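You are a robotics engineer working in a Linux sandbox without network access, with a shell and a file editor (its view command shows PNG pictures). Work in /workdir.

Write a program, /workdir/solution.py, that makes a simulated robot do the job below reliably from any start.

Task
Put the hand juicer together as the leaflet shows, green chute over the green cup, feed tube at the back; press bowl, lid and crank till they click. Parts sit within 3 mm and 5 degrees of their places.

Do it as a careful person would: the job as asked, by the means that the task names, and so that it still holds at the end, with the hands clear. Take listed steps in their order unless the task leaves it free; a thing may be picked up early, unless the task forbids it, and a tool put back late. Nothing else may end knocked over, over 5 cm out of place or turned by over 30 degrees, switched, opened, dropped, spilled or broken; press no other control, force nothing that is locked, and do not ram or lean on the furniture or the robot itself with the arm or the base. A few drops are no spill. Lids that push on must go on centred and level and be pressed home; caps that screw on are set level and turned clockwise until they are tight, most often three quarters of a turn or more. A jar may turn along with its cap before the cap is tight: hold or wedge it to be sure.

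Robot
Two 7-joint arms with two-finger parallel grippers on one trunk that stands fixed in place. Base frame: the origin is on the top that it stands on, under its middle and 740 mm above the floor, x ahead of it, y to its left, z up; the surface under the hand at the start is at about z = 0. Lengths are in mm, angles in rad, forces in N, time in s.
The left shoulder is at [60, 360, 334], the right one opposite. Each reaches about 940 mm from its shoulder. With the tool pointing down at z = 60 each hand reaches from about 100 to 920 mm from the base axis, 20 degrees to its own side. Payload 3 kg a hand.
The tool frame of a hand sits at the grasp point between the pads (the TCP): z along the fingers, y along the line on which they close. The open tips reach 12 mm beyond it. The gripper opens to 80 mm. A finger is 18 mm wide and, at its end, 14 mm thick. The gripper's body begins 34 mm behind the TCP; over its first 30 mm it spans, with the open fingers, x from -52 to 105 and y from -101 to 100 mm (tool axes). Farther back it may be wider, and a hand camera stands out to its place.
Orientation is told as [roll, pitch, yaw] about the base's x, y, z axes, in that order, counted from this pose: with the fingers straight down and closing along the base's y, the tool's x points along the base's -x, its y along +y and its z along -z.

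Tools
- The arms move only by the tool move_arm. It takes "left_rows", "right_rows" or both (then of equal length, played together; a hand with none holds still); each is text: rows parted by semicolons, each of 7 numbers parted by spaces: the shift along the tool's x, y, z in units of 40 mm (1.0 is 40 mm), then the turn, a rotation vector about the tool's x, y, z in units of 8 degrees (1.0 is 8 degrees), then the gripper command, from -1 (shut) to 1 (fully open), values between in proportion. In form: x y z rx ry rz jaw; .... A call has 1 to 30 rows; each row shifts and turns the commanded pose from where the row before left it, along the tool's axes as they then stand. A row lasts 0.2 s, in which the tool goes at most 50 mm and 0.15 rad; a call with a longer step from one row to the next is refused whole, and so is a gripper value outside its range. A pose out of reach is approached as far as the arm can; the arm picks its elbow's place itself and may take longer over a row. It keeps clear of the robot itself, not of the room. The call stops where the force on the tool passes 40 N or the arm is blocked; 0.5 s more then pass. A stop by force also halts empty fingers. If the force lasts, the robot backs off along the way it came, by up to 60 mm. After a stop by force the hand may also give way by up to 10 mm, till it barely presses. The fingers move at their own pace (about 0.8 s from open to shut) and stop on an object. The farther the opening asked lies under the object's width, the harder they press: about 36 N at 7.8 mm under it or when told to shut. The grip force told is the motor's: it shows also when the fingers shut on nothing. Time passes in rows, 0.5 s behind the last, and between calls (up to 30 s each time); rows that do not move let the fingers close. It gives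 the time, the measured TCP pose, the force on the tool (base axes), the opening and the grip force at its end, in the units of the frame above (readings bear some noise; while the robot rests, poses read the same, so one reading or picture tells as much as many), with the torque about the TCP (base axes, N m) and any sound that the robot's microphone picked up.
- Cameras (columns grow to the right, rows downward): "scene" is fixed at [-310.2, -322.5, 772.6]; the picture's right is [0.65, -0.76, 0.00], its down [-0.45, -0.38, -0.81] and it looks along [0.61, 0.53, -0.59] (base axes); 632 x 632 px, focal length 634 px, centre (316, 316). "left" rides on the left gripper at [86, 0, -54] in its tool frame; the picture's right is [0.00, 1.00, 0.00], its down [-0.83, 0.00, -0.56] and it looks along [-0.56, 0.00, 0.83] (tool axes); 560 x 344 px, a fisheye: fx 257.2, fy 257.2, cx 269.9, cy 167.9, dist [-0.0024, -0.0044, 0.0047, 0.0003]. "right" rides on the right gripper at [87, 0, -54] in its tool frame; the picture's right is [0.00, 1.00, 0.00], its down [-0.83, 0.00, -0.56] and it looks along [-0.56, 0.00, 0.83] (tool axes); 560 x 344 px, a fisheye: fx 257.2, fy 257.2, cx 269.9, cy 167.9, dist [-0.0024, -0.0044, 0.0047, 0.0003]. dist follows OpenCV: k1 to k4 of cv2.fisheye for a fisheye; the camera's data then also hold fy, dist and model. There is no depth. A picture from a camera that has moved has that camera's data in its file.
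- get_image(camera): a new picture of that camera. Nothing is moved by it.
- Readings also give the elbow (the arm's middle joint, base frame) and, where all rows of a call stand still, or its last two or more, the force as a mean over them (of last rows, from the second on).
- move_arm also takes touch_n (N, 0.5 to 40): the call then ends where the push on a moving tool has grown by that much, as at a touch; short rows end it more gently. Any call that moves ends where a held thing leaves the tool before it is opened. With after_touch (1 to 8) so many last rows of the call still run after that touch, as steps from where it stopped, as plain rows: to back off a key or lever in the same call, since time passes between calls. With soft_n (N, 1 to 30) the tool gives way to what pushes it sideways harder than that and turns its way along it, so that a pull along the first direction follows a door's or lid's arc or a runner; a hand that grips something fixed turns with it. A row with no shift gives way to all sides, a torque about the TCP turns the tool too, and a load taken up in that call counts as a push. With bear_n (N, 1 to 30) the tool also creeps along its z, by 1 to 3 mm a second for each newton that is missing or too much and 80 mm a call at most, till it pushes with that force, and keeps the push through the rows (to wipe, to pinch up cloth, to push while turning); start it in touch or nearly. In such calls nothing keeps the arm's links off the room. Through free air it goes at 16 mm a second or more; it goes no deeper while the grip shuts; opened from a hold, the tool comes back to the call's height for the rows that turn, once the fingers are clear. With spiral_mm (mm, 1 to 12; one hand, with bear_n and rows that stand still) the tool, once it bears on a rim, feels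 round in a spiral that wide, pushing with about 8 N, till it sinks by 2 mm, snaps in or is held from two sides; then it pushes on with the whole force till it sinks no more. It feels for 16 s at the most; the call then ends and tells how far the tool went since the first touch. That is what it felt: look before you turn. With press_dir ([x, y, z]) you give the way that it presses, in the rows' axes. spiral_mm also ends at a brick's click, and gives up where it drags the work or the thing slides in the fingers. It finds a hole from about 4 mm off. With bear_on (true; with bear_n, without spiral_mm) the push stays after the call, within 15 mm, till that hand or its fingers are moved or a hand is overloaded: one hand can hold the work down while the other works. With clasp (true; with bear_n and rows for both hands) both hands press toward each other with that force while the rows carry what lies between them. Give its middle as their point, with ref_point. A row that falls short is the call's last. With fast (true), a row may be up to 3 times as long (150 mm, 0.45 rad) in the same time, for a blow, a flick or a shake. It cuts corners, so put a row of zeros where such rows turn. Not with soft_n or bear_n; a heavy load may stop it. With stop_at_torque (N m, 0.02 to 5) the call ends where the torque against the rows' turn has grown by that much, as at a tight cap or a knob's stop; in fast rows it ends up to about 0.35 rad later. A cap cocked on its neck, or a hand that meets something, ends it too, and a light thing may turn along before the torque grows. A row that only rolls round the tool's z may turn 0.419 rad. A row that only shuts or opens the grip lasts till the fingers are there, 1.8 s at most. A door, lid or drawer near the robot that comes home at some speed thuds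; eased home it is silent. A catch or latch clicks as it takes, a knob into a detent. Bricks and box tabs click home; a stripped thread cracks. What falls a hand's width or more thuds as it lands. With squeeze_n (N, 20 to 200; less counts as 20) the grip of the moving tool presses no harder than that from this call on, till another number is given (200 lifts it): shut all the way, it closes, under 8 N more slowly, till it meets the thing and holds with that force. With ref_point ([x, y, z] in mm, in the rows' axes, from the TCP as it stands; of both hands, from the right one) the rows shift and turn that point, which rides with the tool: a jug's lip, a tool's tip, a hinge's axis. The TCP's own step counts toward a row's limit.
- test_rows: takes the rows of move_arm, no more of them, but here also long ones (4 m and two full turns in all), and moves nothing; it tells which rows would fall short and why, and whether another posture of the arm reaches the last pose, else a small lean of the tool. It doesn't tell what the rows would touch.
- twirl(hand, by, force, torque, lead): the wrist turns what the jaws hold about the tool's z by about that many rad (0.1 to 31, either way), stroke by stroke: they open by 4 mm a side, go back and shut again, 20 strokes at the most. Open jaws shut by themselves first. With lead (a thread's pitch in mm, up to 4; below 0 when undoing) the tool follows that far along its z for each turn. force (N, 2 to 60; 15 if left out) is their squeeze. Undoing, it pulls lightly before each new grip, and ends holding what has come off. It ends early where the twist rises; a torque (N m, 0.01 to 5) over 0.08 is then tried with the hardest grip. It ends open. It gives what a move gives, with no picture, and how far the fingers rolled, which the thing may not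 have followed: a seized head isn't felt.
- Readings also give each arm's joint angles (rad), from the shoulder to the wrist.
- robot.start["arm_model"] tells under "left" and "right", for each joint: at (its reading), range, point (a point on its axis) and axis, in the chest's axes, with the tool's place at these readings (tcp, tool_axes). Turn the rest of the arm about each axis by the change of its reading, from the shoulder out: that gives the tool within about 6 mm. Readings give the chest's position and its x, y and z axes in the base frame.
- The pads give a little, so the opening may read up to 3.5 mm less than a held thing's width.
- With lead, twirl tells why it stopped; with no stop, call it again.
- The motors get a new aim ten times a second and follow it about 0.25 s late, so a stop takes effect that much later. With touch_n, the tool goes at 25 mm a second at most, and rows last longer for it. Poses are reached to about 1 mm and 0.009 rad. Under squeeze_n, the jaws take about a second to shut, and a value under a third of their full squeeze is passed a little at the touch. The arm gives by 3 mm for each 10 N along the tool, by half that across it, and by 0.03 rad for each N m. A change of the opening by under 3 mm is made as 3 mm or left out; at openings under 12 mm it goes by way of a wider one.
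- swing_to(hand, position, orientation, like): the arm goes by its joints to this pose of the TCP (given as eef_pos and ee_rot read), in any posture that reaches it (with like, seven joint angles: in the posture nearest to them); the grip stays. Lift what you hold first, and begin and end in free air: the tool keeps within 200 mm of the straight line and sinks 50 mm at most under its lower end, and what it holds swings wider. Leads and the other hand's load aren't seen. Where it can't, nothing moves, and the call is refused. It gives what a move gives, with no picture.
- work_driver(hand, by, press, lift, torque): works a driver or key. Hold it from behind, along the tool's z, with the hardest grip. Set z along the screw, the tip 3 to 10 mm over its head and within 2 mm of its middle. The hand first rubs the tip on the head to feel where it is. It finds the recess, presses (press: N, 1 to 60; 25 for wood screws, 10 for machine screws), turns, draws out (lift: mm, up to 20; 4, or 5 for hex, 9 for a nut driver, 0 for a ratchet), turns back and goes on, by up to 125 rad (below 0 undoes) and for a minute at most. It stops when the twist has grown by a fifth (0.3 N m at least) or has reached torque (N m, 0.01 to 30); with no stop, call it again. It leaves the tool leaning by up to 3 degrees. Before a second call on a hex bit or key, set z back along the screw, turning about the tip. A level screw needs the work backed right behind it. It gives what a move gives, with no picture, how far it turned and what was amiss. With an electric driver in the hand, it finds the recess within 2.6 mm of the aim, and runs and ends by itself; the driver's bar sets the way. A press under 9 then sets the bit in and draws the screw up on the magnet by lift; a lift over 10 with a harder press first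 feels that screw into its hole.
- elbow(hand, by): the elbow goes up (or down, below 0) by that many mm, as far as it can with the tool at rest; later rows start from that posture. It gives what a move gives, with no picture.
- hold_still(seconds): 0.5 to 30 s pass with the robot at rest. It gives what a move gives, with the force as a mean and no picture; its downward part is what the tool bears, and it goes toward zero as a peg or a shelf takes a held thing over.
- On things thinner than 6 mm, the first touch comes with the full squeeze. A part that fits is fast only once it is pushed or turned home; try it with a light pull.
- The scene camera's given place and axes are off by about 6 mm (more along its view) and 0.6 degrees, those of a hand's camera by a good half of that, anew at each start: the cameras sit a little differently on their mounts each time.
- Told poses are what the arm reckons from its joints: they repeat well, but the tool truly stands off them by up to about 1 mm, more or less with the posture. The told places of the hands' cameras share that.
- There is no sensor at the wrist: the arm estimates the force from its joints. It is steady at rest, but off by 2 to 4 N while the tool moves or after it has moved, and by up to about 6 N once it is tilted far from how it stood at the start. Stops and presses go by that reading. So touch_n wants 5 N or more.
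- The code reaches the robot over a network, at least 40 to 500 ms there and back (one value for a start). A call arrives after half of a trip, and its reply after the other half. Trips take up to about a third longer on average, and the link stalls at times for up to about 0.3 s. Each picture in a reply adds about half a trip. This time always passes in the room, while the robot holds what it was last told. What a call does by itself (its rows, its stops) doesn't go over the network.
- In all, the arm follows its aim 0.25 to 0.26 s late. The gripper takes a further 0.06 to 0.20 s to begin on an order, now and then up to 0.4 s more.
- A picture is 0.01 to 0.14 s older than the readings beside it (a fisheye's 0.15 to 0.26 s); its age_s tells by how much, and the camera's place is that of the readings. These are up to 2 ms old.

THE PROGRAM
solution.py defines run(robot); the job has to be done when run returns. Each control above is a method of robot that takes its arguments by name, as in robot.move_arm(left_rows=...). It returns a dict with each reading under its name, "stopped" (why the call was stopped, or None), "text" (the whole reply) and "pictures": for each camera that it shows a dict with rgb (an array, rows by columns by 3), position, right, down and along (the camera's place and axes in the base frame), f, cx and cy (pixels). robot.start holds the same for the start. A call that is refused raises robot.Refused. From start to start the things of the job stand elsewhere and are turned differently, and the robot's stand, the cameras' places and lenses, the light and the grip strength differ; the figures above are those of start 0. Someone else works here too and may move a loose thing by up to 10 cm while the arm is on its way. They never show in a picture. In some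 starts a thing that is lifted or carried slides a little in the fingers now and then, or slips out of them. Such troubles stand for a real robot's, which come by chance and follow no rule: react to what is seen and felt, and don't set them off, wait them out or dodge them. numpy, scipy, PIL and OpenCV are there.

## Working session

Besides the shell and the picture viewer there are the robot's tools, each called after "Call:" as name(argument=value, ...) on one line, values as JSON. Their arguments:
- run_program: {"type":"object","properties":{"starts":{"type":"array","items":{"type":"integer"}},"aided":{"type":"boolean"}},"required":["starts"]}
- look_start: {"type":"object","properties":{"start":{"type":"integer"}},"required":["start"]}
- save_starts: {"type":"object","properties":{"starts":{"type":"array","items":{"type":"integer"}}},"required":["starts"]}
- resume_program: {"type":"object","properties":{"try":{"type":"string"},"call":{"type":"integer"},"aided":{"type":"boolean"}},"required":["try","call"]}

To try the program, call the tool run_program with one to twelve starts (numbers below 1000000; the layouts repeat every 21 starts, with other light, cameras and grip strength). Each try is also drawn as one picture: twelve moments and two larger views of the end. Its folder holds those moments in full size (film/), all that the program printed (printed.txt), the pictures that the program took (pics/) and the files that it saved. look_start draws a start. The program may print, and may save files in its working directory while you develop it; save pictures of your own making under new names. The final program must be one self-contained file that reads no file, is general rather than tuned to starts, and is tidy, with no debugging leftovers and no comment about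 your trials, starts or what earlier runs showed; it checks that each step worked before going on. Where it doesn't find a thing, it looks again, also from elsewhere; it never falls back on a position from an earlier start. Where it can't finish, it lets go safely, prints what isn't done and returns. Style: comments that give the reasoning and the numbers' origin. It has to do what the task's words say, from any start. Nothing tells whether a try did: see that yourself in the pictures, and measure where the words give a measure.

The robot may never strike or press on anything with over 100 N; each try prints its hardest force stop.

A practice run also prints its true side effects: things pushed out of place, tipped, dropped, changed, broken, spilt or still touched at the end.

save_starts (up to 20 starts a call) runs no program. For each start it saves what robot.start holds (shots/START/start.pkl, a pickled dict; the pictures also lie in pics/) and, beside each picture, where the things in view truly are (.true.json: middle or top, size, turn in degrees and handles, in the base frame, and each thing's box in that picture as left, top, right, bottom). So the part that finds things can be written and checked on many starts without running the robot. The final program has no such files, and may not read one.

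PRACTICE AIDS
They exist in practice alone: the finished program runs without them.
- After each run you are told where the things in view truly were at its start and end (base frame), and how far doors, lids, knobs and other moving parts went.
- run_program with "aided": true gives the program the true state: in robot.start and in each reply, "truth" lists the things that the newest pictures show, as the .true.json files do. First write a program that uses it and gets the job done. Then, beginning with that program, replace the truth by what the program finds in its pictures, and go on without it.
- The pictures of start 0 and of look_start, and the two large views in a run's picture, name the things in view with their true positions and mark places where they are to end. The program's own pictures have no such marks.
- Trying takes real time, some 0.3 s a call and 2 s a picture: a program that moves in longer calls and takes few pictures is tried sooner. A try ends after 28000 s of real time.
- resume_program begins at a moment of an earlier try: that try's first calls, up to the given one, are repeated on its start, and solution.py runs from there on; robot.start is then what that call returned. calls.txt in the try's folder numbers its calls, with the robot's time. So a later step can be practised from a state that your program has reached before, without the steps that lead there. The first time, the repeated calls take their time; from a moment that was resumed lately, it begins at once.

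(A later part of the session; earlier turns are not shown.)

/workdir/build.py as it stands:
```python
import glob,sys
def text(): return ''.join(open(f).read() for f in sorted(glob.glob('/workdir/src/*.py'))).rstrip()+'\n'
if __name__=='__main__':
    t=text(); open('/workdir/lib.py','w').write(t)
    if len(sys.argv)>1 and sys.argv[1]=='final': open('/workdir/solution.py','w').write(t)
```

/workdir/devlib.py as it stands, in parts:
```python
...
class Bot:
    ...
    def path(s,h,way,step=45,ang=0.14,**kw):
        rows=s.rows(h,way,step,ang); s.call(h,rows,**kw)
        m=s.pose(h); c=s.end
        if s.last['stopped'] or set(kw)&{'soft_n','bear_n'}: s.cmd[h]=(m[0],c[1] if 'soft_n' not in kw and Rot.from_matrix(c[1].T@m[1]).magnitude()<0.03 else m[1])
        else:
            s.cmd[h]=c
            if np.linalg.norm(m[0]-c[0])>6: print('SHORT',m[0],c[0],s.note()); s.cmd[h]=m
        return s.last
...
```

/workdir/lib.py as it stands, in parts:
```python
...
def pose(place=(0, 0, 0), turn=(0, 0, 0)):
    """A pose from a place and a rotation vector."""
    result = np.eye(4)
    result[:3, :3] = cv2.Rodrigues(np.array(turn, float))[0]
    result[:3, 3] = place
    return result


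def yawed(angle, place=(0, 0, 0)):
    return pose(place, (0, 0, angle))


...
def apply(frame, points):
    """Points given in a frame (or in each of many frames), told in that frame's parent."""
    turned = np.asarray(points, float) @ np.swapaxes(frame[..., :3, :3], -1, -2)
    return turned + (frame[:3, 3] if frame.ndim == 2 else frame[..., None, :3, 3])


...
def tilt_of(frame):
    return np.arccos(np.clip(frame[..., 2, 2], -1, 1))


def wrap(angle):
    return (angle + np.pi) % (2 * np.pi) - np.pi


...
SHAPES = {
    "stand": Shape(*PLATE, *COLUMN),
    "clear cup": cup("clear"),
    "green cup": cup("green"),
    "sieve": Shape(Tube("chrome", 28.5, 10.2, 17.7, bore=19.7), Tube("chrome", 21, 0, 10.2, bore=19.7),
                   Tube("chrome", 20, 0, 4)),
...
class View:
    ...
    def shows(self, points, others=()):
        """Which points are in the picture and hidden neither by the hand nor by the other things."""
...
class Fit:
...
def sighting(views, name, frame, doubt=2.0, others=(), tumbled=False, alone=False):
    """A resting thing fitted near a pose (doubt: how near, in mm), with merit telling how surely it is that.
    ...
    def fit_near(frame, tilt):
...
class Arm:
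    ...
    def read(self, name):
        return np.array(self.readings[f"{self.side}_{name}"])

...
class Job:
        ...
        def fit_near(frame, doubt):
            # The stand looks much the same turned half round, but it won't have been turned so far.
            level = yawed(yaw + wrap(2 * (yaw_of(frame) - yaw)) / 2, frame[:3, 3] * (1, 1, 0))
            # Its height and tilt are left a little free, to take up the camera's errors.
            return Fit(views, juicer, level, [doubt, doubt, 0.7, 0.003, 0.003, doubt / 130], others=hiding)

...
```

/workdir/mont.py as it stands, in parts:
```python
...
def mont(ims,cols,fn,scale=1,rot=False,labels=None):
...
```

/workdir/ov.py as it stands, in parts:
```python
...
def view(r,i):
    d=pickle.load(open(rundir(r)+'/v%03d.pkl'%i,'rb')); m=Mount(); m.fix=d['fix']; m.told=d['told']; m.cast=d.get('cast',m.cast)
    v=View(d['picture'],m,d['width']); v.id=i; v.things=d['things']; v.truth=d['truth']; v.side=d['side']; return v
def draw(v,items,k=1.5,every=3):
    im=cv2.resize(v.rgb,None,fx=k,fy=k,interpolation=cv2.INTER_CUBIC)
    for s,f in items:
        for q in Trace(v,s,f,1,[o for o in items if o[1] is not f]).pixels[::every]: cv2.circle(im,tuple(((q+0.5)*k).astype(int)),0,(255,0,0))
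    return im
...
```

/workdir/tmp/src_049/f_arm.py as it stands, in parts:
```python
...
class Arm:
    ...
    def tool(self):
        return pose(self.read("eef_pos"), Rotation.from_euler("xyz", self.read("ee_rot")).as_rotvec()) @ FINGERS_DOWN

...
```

```bash
cd /workdir && python3 - <<'E'
import sys; sys.path.insert(0,'/workdir')
from ov import *
ims=[]
for r,i in (('54:246',73),('54:246',74),('54:246',80),('54:246',86),('53:243',3),('53:243',4)):
    v=view(r,i); ims.append(cv2.resize(v.rgb,None,fx=1.1,fy=1.1)); t=v.truth['lid']; print(i,t, v.tool[:3,3].round(0), v.tool[:3,2].round(2))
mont(ims,2,'/workdir/tmp/o.png',1)
E
grep -n "STEP_MM\|^TOUCH" src/f_arm.py | head -5; sed -n '/def move/,/def grip/p' src/f_arm.py
```

```text
73 {'name': 'juicer lid', 'centre': [149.0, -21.0, 21.0], 'size': [92.0, 92.0, 52.0], 'yaw': 83.0, 'tilt': 160, 'foot_top_z': [-19.0, 62.0]} [170.  12.  90.] [ 0.15  0.11 -0.98]
74 {'name': 'juicer lid', 'centre': [424.0, -26.0, 361.0], 'size': [92.0, 92.0, 52.0], 'yaw': -32.0, 'tilt': 80, 'foot_top_z': [304.0, 418.0]} [450.  -5. 327.] [ 0.   -1.    0.04]
80 {'name': 'juicer lid', 'centre': [435.0, 20.0, 319.0], 'size': [92.0, 92.0, 52.0], 'yaw': -146.0, 'tilt': 84, 'foot_top_z': [253.0, 385.0]} [436.  39. 276.] [ 0.19 -0.98  0.07]
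86 {'name': 'juicer lid', 'centre': [434.0, -45.0, 255.0], 'size': [92.0, 92.0, 52.0], 'yaw': -168.0, 'tilt': 70, 'foot_top_z': [186.0, 325.0]} [408. -75. 283.] [-0.07  0.97  0.21]
3 {'name': 'juicer lid', 'centre': [431.0, 125.0, 283.0], 'size': [92.0, 92.0, 52.0], 'yaw': 90.0, 'tilt': 96, 'foot_top_z': [235.0, 332.0]} [431. 107. 327.] [-0.21  0.97 -0.09]
4 {'name': 'juicer lid', 'centre': [369.0, 134.0, 269.0], 'size': [92.0, 92.0, 52.0], 'yaw': -92.0, 'tilt': 2, 'foot_top_z': [241.0, 297.0]} [396. 133. 292.] [ 0.01  0.   -1.  ]
6:STEP_MM, STEP_RAD = 45.0, 0.14
152:    def move(self, *way, step=STEP_MM, **options):
    def move(self, *way, step=STEP_MM, **options):
        """Goes straight from pose to pose. Returns whether it got to the last one."""
        return self.play(rows_between(self.aim, way, step, STEP_RAD), **options) and self.arrived(way[-1])

    def swing(self, goal):
        """Goes to a pose by the joints, and so ends in the posture that the plans reckon with: on long
        ways by rows the elbow wanders off sideways. Returns whether it got there."""
        turn = Rotation.from_matrix((goal @ inverse(FINGERS_DOWN))[:3, :3]).as_euler("xyz")
        try:
            reply = self.robot.swing_to(hand=self.side, position=goal[:3, 3].tolist(), orientation=turn.tolist(),
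                                        like=self.kinematics.solve(goal[None])[0][0].tolist())
        except self.robot.Refused:
            return self.move(*self.kinematics.stages(self.aim, goal, 3)[1:])
        return self.note(reply) and self.arrived(goal)

    def grip(self, opening, **options):
```

View /workdir/tmp/o.png

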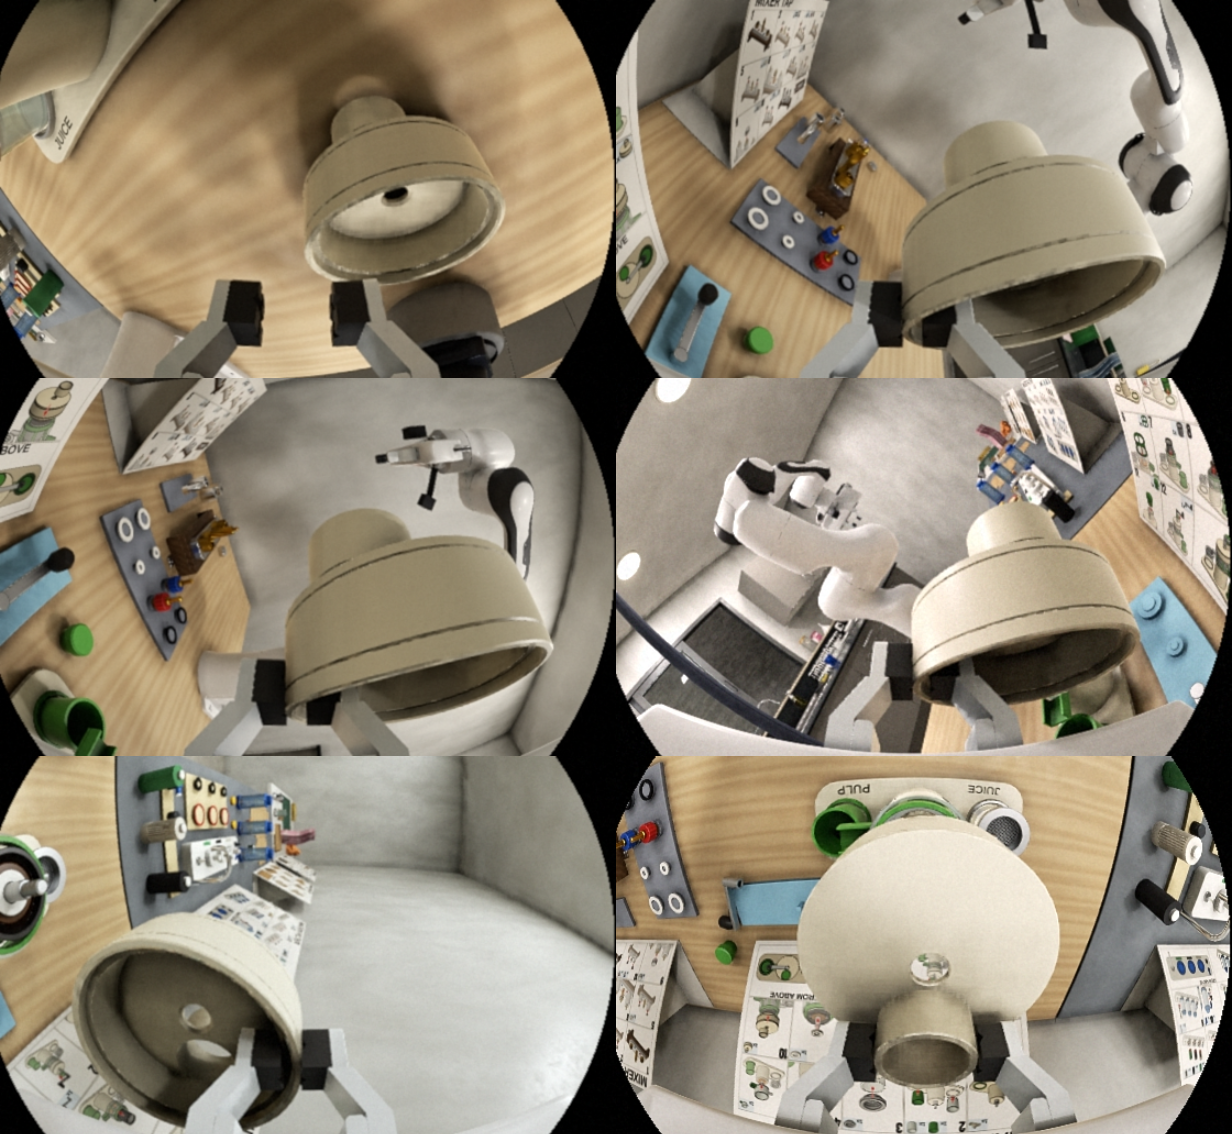

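```bash
cd /workdir && python3 - <<'E'
import sys; sys.path.insert(0,'/workdir')
from ov import *
ims=[]
for r,i in (('54:246',64),('54:246',72),('54:246',73),('54:246',79),('54:246',85),('53:243',2)):
    v=view(r,i); th=view(r,i+1).things; ims.append(draw(v,[(SHAPES['lid'],th['lid'])],1.1,1)); t=v.truth['lid']; f=th['lid']
    print(i,t['centre'],t['yaw'],t['tilt'],'est tilt',np.degrees(tilt_of(f)).round(), 'x yaw',np.degrees(np.arctan2(f[1,0],f[0,0])).round(),'y axis',f[:3,1].round(2),'z',f[:3,2].round(2))
mont(ims,2,'/workdir/tmp/o.png',1)
E
sed -n 60,189p src/e_find.py
```

```text
64 [149.0, -21.0, 21.0] 83.0 160 est tilt 160.0 x yaw 38.0 y axis [ 0.55 -0.8   0.23] z [ 0.34 -0.03 -0.94]
72 [149.0, -21.0, 21.0] 83.0 160 est tilt 160.0 x yaw 39.0 y axis [ 0.56 -0.79  0.25] z [ 0.35 -0.05 -0.94]
73 [149.0, -21.0, 21.0] 83.0 160 est tilt 160.0 x yaw 42.0 y axis [ 0.6  -0.76  0.26] z [ 0.34 -0.05 -0.94]
79 [149.0, -23.0, 21.0] 84.0 160 est tilt 160.0 x yaw 43.0 y axis [ 0.61 -0.75  0.25] z [ 0.34 -0.03 -0.94]
85 [150.0, -23.0, 21.0] 88.0 160 est tilt 160.0 x yaw 49.0 y axis [ 0.69 -0.68  0.27] z [ 0.34 -0.02 -0.94]
2 [301.0, 343.0, 21.0] -100.0 160 est tilt 160.0 x yaw -101.0 y axis [-0.92  0.19  0.34] z [-0.34  0.05 -0.94]

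def settled(shape, frame):
    """The nearby pose in which a thing lies on a level top, and on the table if it is close to that. None
    if there is no such pose."""
    if (floor := shape.floor_near(-frame[2, :3], 0.25)) is None:
        return None
    frame = about(apply(frame, shape.middle), [np.cross(UP, frame[:3, :3] @ floor)])[0] @ frame
    lowest = apply(frame, shape.points)[:, 2].min()
    return shifted(frame, -lowest * UP * (lowest < 6))


def flipped(shape, frame):
    return frame @ about(shape.middle, [(np.pi, 0, 0)])[0]


@cache
def rests(name, tumbled):
    """The ways in which a thing may rest with its core's middle over the origin, but for turns about
    the core's axis."""
    shape, core = SHAPES[name], CORES.get(name, SHAPES[name])
    # Each is a tilt and that middle's height. The ring and the washer lie on pads of the draining board,
    # and the crank may stand on its peg there, or lean on the board, or lie with its knob on it.
    stances = [(0, core.middle[2]), *{"ring": [(0, 20)], "washer": [(0, 20)],
                                      "crank": [(0, 32), (0, 58), (np.pi / 2, 23)]}.get(name, ())]
    for normal in shape.floors[0] if tumbled and name not in ("ring", "washer") else ():
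        floor = shape.floor_near(normal, 0.5)
        tilt, height = np.arccos(-floor[2]), (shape.points @ floor).max() - core.middle @ floor
        is_new = all(abs(tilt - other) > 0.25 or abs(height - level) > 6 for other, level in stances)
        if floor @ normal > 0.999 and is_new:
            stances.append((tilt, height))
    return np.array([yawed(yaw, height * UP) @ pose(turn=(tilt, 0, 0)) @ pose(-core.middle) for tilt, height in stances
                     for yaw in (spread(0, 2 * np.pi, 0.53)[1:] if np.sin(tilt) > 0.1 else [0])])


def restings(name, place):
    """Poses in which a thing may be put down at a place."""
    shape = SHAPES[name]
    # The crank lies on either side, or stands on its hub and the end of its arm.
    turns = [(np.pi / 2, 0, 0), (-np.pi / 2, 0, 0), (0, 0.3, 0)] if name == "crank" else [(0, 0, 0)]
    frames = [settled(shape, pose(turn=turn)) for turn in turns]
    return [yawed(yaw, place) @ shifted(frame, -apply(frame, shape.middle) * (1, 1, 0))
            for frame in frames for yaw in (spread(0, 2 * np.pi, np.pi / 4)[1:] if name in CORES else [0])]


def refined(views, name, frames, may_lean):
    """The likeliest pose of a thing near any of the given ones, by random steps from the best so far."""
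    shape, core = SHAPES[name], CORES.get(name, SHAPES[name])
    doubts = [2, 2, 3, 0.12, 0.12, 0.12] if may_lean else [1.5, 1.5, 0, 0, 0, 0.08]
    random = np.random.default_rng(0)
    for scale in (1, 1, 0.6, 0.3, 0):
        sunk = apply(frames, shape.points[::8])[..., 2].min(1) < -6
        frames = frames[np.argsort(sunk - likeness(views, shape, frames))[:40]]
        steps, starts = random.normal(size=(600, 6)) * doubts * scale, random.choice(frames, 600)
        middles = apply(starts, [core.middle])[:, 0]
        frames = np.vstack([frames, poses(middles + steps[:, :3], steps[:, 3:]) @ shifted(starts, -middles)])
    return frames[0]


def candidates(views, name, places, tumbled=False, weigh=lambda points: 1, count=6):
    """The likeliest poses of a thing that rests at one of the places. weigh tells how likely these are."""
    shape, core, ways = SHAPES[name], CORES.get(name, SHAPES[name]), rests(name, tumbled)
    frames, scores = np.tile(np.eye(4), (len(places), 1, 1)), np.zeros(len(places))
    for way in ways:
        # The colour is cheap to judge, so it thins out the places first.
        tried = shifted(np.tile(way, (len(places), 1, 1)), places)
        colours = average(views, core, tried, by_colour) * weigh(places)
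        some = np.argsort(-colours)[:min((colours > 0.2).sum(), 100000 // len(ways))]
        news = colours[some] * average(views, core, tried[some], by_edges)
        better = some[news > scores[some]]
        frames[better], scores[some] = tried[better], np.maximum(news, scores[some])
    chosen = distinct(places, scores, min(count, np.count_nonzero(scores)), 15)
    if core is shape and not tumbled:
        return list(frames[chosen])
    spins = about(core.middle, spread(0, 2 * np.pi, 0.07 if name in CORES else 7)[1:, None] * UP)
    ways = (ways[:, None] @ spins).reshape(-1, 4, 4)
    return [refined(views, name, shifted(ways, places[index]), may_lean)
            for index in chosen for may_lean in {False, tumbled}]


def right_way_round(views, stand):
    """The stand's pose, or that turned half round: its ends differ only in that the mark for PULP is green."""
    def redness(frame):
        # The mark is sought in a band 6 mm to either side of where it should be.
        band = apply(frame, (CUP_REACH, 0, 12.5) + spread(22, 34, 1)[:, None, None] * heading(np.arange(32) / 5))
        pixels = [view.project(band[:, view.shows(band[6], [(CORES["stand"], frame)])]) for view in views]
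        return np.median(np.hstack([sample(view.tones, at)[..., 1].min(0) for view, at in zip(views, pixels)]))

    return min(stand, stand @ yawed(np.pi), key=redness)


def showing(views, shape, frame, count):
    """The nearest views among those that show a thing."""
    middle = apply(frame, [shape.middle])
    views = [view for view in views if view.shows(middle)[0]]
    return sorted(views, key=lambda view: length(view.camera[:3, 3] - middle[0]))[:count]


def sighting(views, name, frame, doubt=2.0, others=(), tumbled=False, alone=False):
    """A resting thing fitted near a pose (doubt: how near, in mm), with merit telling how surely it is that.
    With alone, there is nothing about for it to lean on."""
    shape = SHAPES[name]

    def fit_near(frame, tilt):
        # A round thing's turn about its own axis can't be told.
        turn = 0.05 if name in CORES or abs(frame[2, 2]) < 0.99 else 1e-4
        # The table's height is known, and from afar the pictures err by more than that of the board's pads.
        is_far = length(views[0].camera[:3, 3] - frame[:3, 3]) > 300 and not tumbled
        rise = 0.7 if tilt < 0.01 and (is_far or apply(frame, shape.points)[:, 2].min() < 6) else 2.5
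        axes = pose(apply(frame, shape.middle))
        return Fit(views, shape, frame, [doubt, doubt, rise, tilt, tilt, turn], axes, others)

    def best_near(frame):
        fit = free = fit_near(frame, 0.06 if tumbled else 0.004)
        # A picture from above hardly shows a slope, so the thing is taken to lie flat if that suits nearly as
        # well. A false slope can gain 0.1, by hiding a steel face that mirrors the wood.
        allowance = 0.15 if alone else 0.05
        for rest in (settled(shape, near) for near in (frame, free.frame) if tumbled):
            if rest is not None and (flat := fit_near(rest, 0.004)).score > fit.score - allowance * (fit is free):
                fit = flat
        return fit

    fit = best_near(frame)
    if tumbled and name in TURNABLE and (other := best_near(flipped(shape, fit.frame))).score > fit.score + 0.02:
        fit = other
    # A few edges of a thing that is mostly hidden fit almost anywhere.
    colour = average(views, shape, fit.frame[None], by_colour, mind_hand=False)[0]
    fit.merit = fit.score * min(fit.shown / 0.7, 1) * colour
    return fit
```

View /workdir/tmp/o.png

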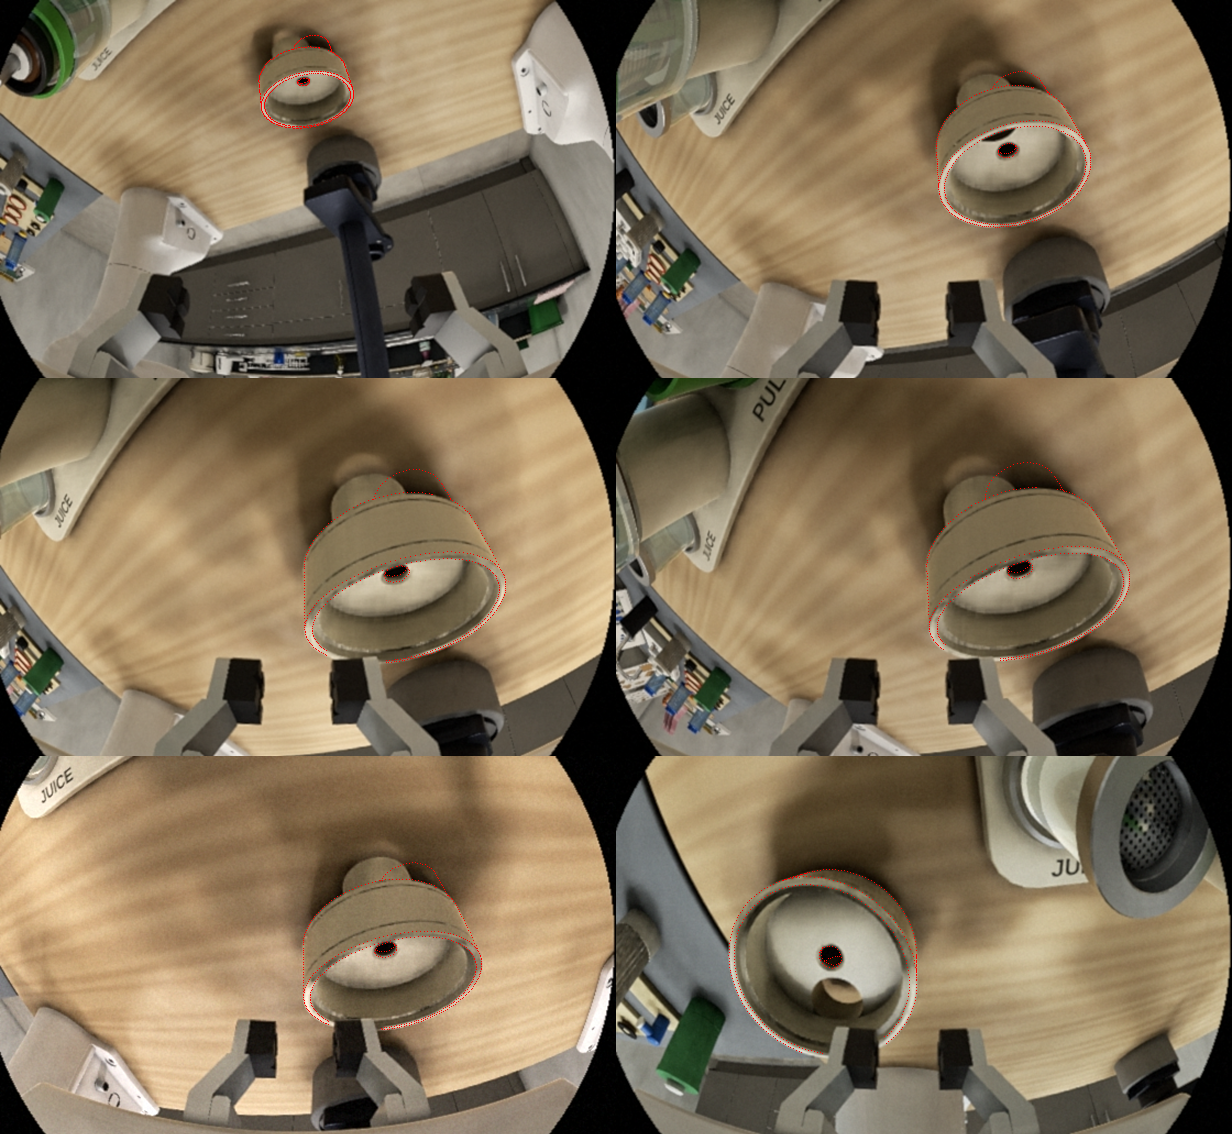

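```bash
cd /workdir && sed -n '/def floor/,/def cloud/p' src/b_shapes.py | head -50; python3 - <<'E'
import sys,time; sys.path.insert(0,'/workdir')
from ov import *
for r,ii in (('54:246',[63,64]),('54:246',[71,72]),('54:246',[71,72,73]),('54:246',[77,78]),('54:246',[83,84]),('54:246',[117,118]),('53:243',[0,1]),('52:243',[66,67])):
    vs=[view(r,i) for i in ii]; th=view(r,ii[-1]+1).things; t=vs[-1].truth['lid']; f=th['lid']; out=[]
    t0=time.time()
    for s in (0,-0.4,0.4,-0.8,0.8,-1.2,1.2):
        fit=sighting(vs,'lid',f@yawed(s),3,tumbled=True)
        out.append('%.1f:%.2f/%.0f'%(s,fit.score,np.degrees(wrap(np.arctan2(fit.frame[1,0],fit.frame[0,0])-np.radians(t['yaw'])))))
    print(ii,' '.join(out),'%.1fs'%(time.time()-t0))
E
```

```text
    def floors(self):
        """The planes that the shape can lie on: their outward normals, and how high its weight then is."""
        planes = ConvexHull(self.points).equations
        return planes[:, :3], -planes[:, :3] @ self.skin.mean(0) - planes[:, 3]

    def floor_near(self, down, angle):
        """The plane that the shape would tip onto within some angle, if there is one."""
        normals, heights = self.floors
        near = normals @ down > np.cos(angle)
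        return normals[near][heights[near].argmin()] if near.any() else None

    def cloud(self, step):
[63, 64] 0.0:0.54/-45 -0.4:0.53/-8 0.4:0.55/-68 -0.8:0.56/-1 0.8:0.56/-93 -1.2:0.54/23 1.2:0.57/-117 1.7s
[71, 72] 0.0:0.63/-43 -0.4:0.62/-6 0.4:0.64/-67 -0.8:0.64/-1 0.8:0.67/-94 -1.2:0.63/21 1.2:0.66/-116 1.7s
[71, 72, 73] 0.0:0.58/-41 -0.4:0.56/-7 0.4:0.58/-68 -0.8:0.59/-1 0.8:0.60/-92 -1.2:0.57/24 1.2:0.60/-113 2.2s
[77, 78] 0.0:0.63/-41 -0.4:0.62/-20 0.4:0.62/-66 -0.8:0.64/0 0.8:0.65/-88 -1.2:0.61/21 1.2:0.65/-112 1.5s
[83, 84] 0.0:0.68/-39 -0.4:0.66/-7 0.4:0.69/-66 -0.8:0.68/-1 0.8:0.71/-88 -1.2:0.67/26 1.2:0.70/-113 1.4s
[117, 118] 0.0:0.66/-30 -0.4:0.66/-6 0.4:0.66/-54 -0.8:0.64/-1 0.8:0.66/-76 -1.2:0.67/34 1.2:0.65/-100 1.4s
[0, 1] 0.0:0.79/-2 -0.4:0.78/2 0.4:0.77/-6 -0.8:0.79/42 0.8:0.78/-45 -1.2:0.79/67 1.2:0.78/-68 1.7s
[66, 67] 0.0:0.63/1 -0.4:0.63/26 0.4:0.61/-8 -0.8:0.62/49 0.8:0.64/-39 -1.2:0.63/72 1.2:0.64/-62 1.6s
```

```bash
cd /workdir && python3 - <<'E'
p='src/e_find.py'; s=open(p).read()
def sub(a,b):
    global s
    assert s.count(a)==1,a
    s=s.replace(a,b)
sub('''def settled(shape, frame):
    """The nearby pose in which a thing lies on a level top, and on the table if it is close to that. None
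    if there is no such pose."""
''','''def propped(shape, frame):
    """Upside down, the lid rolls till its tube is under its highest side. The tube then hardly shows."""
    is_upturned_lid = shape is SHAPES["lid"] and frame[2, 2] < -0.5
    return frame @ yawed(np.arctan2(-frame[2, 0], frame[2, 1])) if is_upturned_lid else frame


def settled(shape, frame):
    """The nearby pose in which a thing lies on a level top, and on the table if it is close to that. None
    if there is no such pose."""
    frame = propped(shape, frame)
''')
sub("fit = free = fit_near(frame, 0.06 if tumbled else 0.004)","fit = free = fit_near(propped(shape, frame), 0.06 if tumbled else 0.004)")
open(p,'w').write(s)
E
python3 build.py && awk 'length>120' lib.py; python3 - <<'E'
import sys,time; sys.path.insert(0,'/workdir')
from ov import *
for r,ii in (('54:246',[63,64]),('54:246',[71,72]),('54:246',[71,72,73]),('54:246',[77,78]),('54:246',[83,84]),('54:246',[117,118]),('53:243',[0,1]),('52:243',[66,67])):
    vs=[view(r,i) for i in ii]; th=view(r,ii[-1]+1).things; t=vs[-1].truth['lid']; f=th['lid']; out=[]
    for s in (0,-0.4,0.8):
        fit=sighting(vs,'lid',f@yawed(s),3,tumbled=True)
        out.append('%.1f:%.2f m%.2f/%.0f %s'%(s,fit.score,fit.merit,np.degrees(wrap(np.arctan2(fit.frame[1,0],fit.frame[0,0])-np.radians(t['yaw']))),(apply(fit.frame,SHAPES['lid'].middle)-t['centre']).round()))
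    print(ii,' '.join(out))
E
grep "== lid" runs/052_start246/log.txt; grep "== cage" runs/052_start241/log.txt
```

```text
[63, 64] 0.0:0.56 m0.28/-0 [ 3. -1.  0.] -0.4:0.56 m0.28/-0 [ 3. -1.  0.] 0.8:0.56 m0.28/-0 [ 3. -1.  0.]
[71, 72] 0.0:0.64 m0.31/-2 [ 2. -1.  1.] -0.4:0.64 m0.31/-2 [ 2. -1.  1.] 0.8:0.64 m0.31/-2 [ 2. -1.  1.]
[71, 72, 73] 0.0:0.59 m0.30/-1 [ 2. -0.  1.] -0.4:0.59 m0.30/-1 [ 2. -0.  1.] 0.8:0.59 m0.30/-1 [ 2. -0.  1.]
[77, 78] 0.0:0.64 m0.29/0 [ 2. -1.  1.] -0.4:0.64 m0.29/0 [ 2. -1.  1.] 0.8:0.64 m0.29/0 [ 2. -1.  1.]
[83, 84] 0.0:0.68 m0.38/-2 [-1. -1.  1.] -0.4:0.68 m0.38/-2 [-1. -1.  1.] 0.8:0.68 m0.38/-2 [-1. -1.  1.]
[117, 118] 0.0:0.66 m0.30/-4 [-1. -0.  1.] -0.4:0.66 m0.30/-4 [-1. -0.  1.] 0.8:0.66 m0.30/-4 [-1. -0.  1.]
[0, 1] 0.0:0.79 m0.43/-1 [-0.  2.  2.] -0.4:0.79 m0.43/-1 [-0.  2.  2.] 0.8:0.79 m0.43/-1 [-0.  2.  2.]
[66, 67] 0.0:0.63 m0.38/-0 [-1.  0. -1.] -0.4:0.63 m0.38/-0 [-1.  0. -1.] 0.8:0.63 m0.38/-0 [-1.  0. -1.]
== lid call 449 t583 real 1027
== cage call 268 t349 real 822
```

```bash
cd /workdir && cat > solution.py <<'E'
import sys; sys.path.insert(0,'/workdir')
import devjob
def run(robot): devjob.run(robot,'/workdir/runs/052_start246/state_lid.pkl',drop={'lid':[((0,1.2,0),110)]})
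E
```

```text
(no output)
```

Call:
resume_program(try="052_start246", call=449, aided=true)

```text
start 246: the program ran to its end; ended at 928 s after 242 calls; force stops 0; side effects: none; picture: runs/055_start246/film.png
truly, at the start (base frame, mm): juicer stand middle [347.0, 74.0, 58.0], turned -92.0 degrees; clear juice cup middle [295.0, -121.0, 26.0], turned -97.0 degrees; green pulp cup middle [377.0, -180.0, 26.0], turned -91.0 degrees; pip sieve middle [564.0, -255.0, 9.0], turned 53.0 degrees; orange sealing ring middle [470.0, 123.0, 20.0], turned -89.0 degrees; green wiper cage middle [292.0, 275.0, 26.0], turned 97.0 degrees; steel strainer middle [146.0, 240.0, 31.0], turned -85.0 degrees; brown auger middle [273.0, -196.0, 48.0], turned 44.0 degrees; white thrust washer middle [472.0, 48.0, 20.0], turned -89.0 degrees; green pusher middle [385.0, -95.0, 16.0], turned -136.0 degrees; juicing bowl middle [429.0, 321.0, 23.0], turned 51.0 degrees; juicer lid middle [132.0, 7.0, 26.0], turned 40.0 degrees; crank middle [473.0, -64.0, 39.0], turned -89.0 degrees; leaflet middle [637.0, 81.0, 133.0], turned -92.0 degrees; large white ring middle [458.0, -278.0, 20.0], turned -90.0 degrees; small white ring middle [393.0, -278.0, 20.0], turned -90.0 degrees
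truly, at the end (base frame, mm): juicer stand middle [347.0, 74.0, 58.0], turned -92.0 degrees; clear juice cup middle [349.0, 160.0, 38.0], turned -83.0 degrees; green pulp cup middle [345.0, -12.0, 38.0], turned -91.0 degrees; pip sieve middle [349.0, 160.0, 63.0], turned -176.0 degrees; green wiper cage middle [347.0, 74.0, 116.0], turned 96.0 degrees; steel strainer middle [347.0, 73.0, 121.0], turned 19.0 degrees; green pusher middle [374.0, 74.0, 176.0], turned -77.0 degrees; juicing bowl middle [347.0, 72.0, 109.0], turned -92.0 degrees; juicer lid middle [347.0, 74.0, 152.0], turned -91.0 degrees; crank middle [345.0, 33.0, 204.0], turned -93.0 degrees; leaflet middle [642.0, -550.0, 133.0], turned -90.0 degrees; large white ring middle [458.0, -342.0, 20.0], turned -90.0 degrees; small white ring middle [393.0, -342.0, 20.0], turned -90.0 degrees
Trying again, as dropped on purpose.
```

```bash
cd /workdir && python3 sm.py 55
```

```text
055_start246: | lid#450 R 0.6/0.6 {DROPPING lid} !!dropped on purpose {refind lid [2, 3] True 167 -25 45 tilt 2.8 err 2.5 -0.5 0.3 m0.34/0.61 17s} | inspect#493 fit_[6,0.48 | lid#520 L1relay 0.2/0.0 m0.32(v9) m0.29(v10) snap | pusher#593 R 0.0/0.0 | crank#622 R1 0.1/0.0 {unpeg tilt -0.078 blue 0.115} snap | inspect#665 {end t928 real 617 swings 59}
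```

```bash
cd /workdir && python3 build.py final && wc -l solution.py && grep -n -i -E "truth|trial|debug|todo|earlier run|pickle|open\(|start [0-9]|print\(" solution.py; python3 - <<'E'
import ast,re
src=open('/workdir/solution.py').read(); t=ast.parse(src)
names=set()
for n in ast.walk(t):
    if isinstance(n,(ast.FunctionDef,ast.ClassDef)): names.add(n.name)
for n in t.body:
    if isinstance(n,ast.Assign):
        for x in ast.walk(n.targets[0]):
            if isinstance(x,ast.Name): names.add(x.id)
    if isinstance(n,(ast.Import,ast.ImportFrom)):
        for a in n.names: names.add(a.asname or a.name)
print([n for n in names if len(re.findall(r'\b'+n+r'\b',src))<2])
E
sed -n 1,40p solution.py
```

```text
2491 solution.py
1172:    def footprint(self, names, margin):
1196:        others = np.uint8(~self.bare & ~self.footprint(["stand"], 14))
1220:        heights[self.footprint(self.things, 12) | self.footprint(self.things, 32) & (heights < 42)] = 0
1236:        flat = BOARD * (self.covered & ~self.footprint(self.things.keys() - {"ring", "washer", "crank"}, 14))
1247:        return not self.heights(without=name)[self.footprint([name], 10)].any()
1260:        smear = self.footprint([name], 45) & (self.fixed < TALLEST_PART + 10)
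1857:        taken = self.room.footprint(self.things.keys() - {name, *self.lost}, 6)[cells]
2436:                print(f"The {name} has been knocked out of place.")
2472:                print(f"Trying again, as {setback}.")
2490:        print(f"Stopped, as {setback}. Not done: {', '.join(job.undone()) or 'the last check'}.")
[]
"""Puts the hand juicer together in the leaflet's order.

Every part is a small model of tubes and boxes. The models' edges are fitted to the hand cameras'
pictures, which gives the parts' poses on the table, in the fingers and on the juicer, and corrects
the cameras' mounts. Each part is then taken with a grasp that is clear of its surroundings at both
ends, lowered by feel, and checked in a picture before the next one is fetched.

Lengths are in mm, angles in rad, forces in N. A pose is a 4 x 4 matrix.
"""
import collections
import contextlib
import copy
import itertools
from functools import cache, cached_property, lru_cache

import cv2
import numpy as np
from scipy import ndimage
from scipy.spatial import ConvexHull, KDTree
from scipy.spatial.transform import Rotation

UP = np.array([0.0, 0.0, 1.0])
HANDS = ("left", "right")


# ---------------------------------------------------------------------------------------------
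# Poses

def pose(place=(0, 0, 0), turn=(0, 0, 0)):
    """A pose from a place and a rotation vector."""
    result = np.eye(4)
    result[:3, :3] = cv2.Rodrigues(np.array(turn, float))[0]
    result[:3, 3] = place
    return result


def yawed(angle, place=(0, 0, 0)):
    return pose(place, (0, 0, angle))
```

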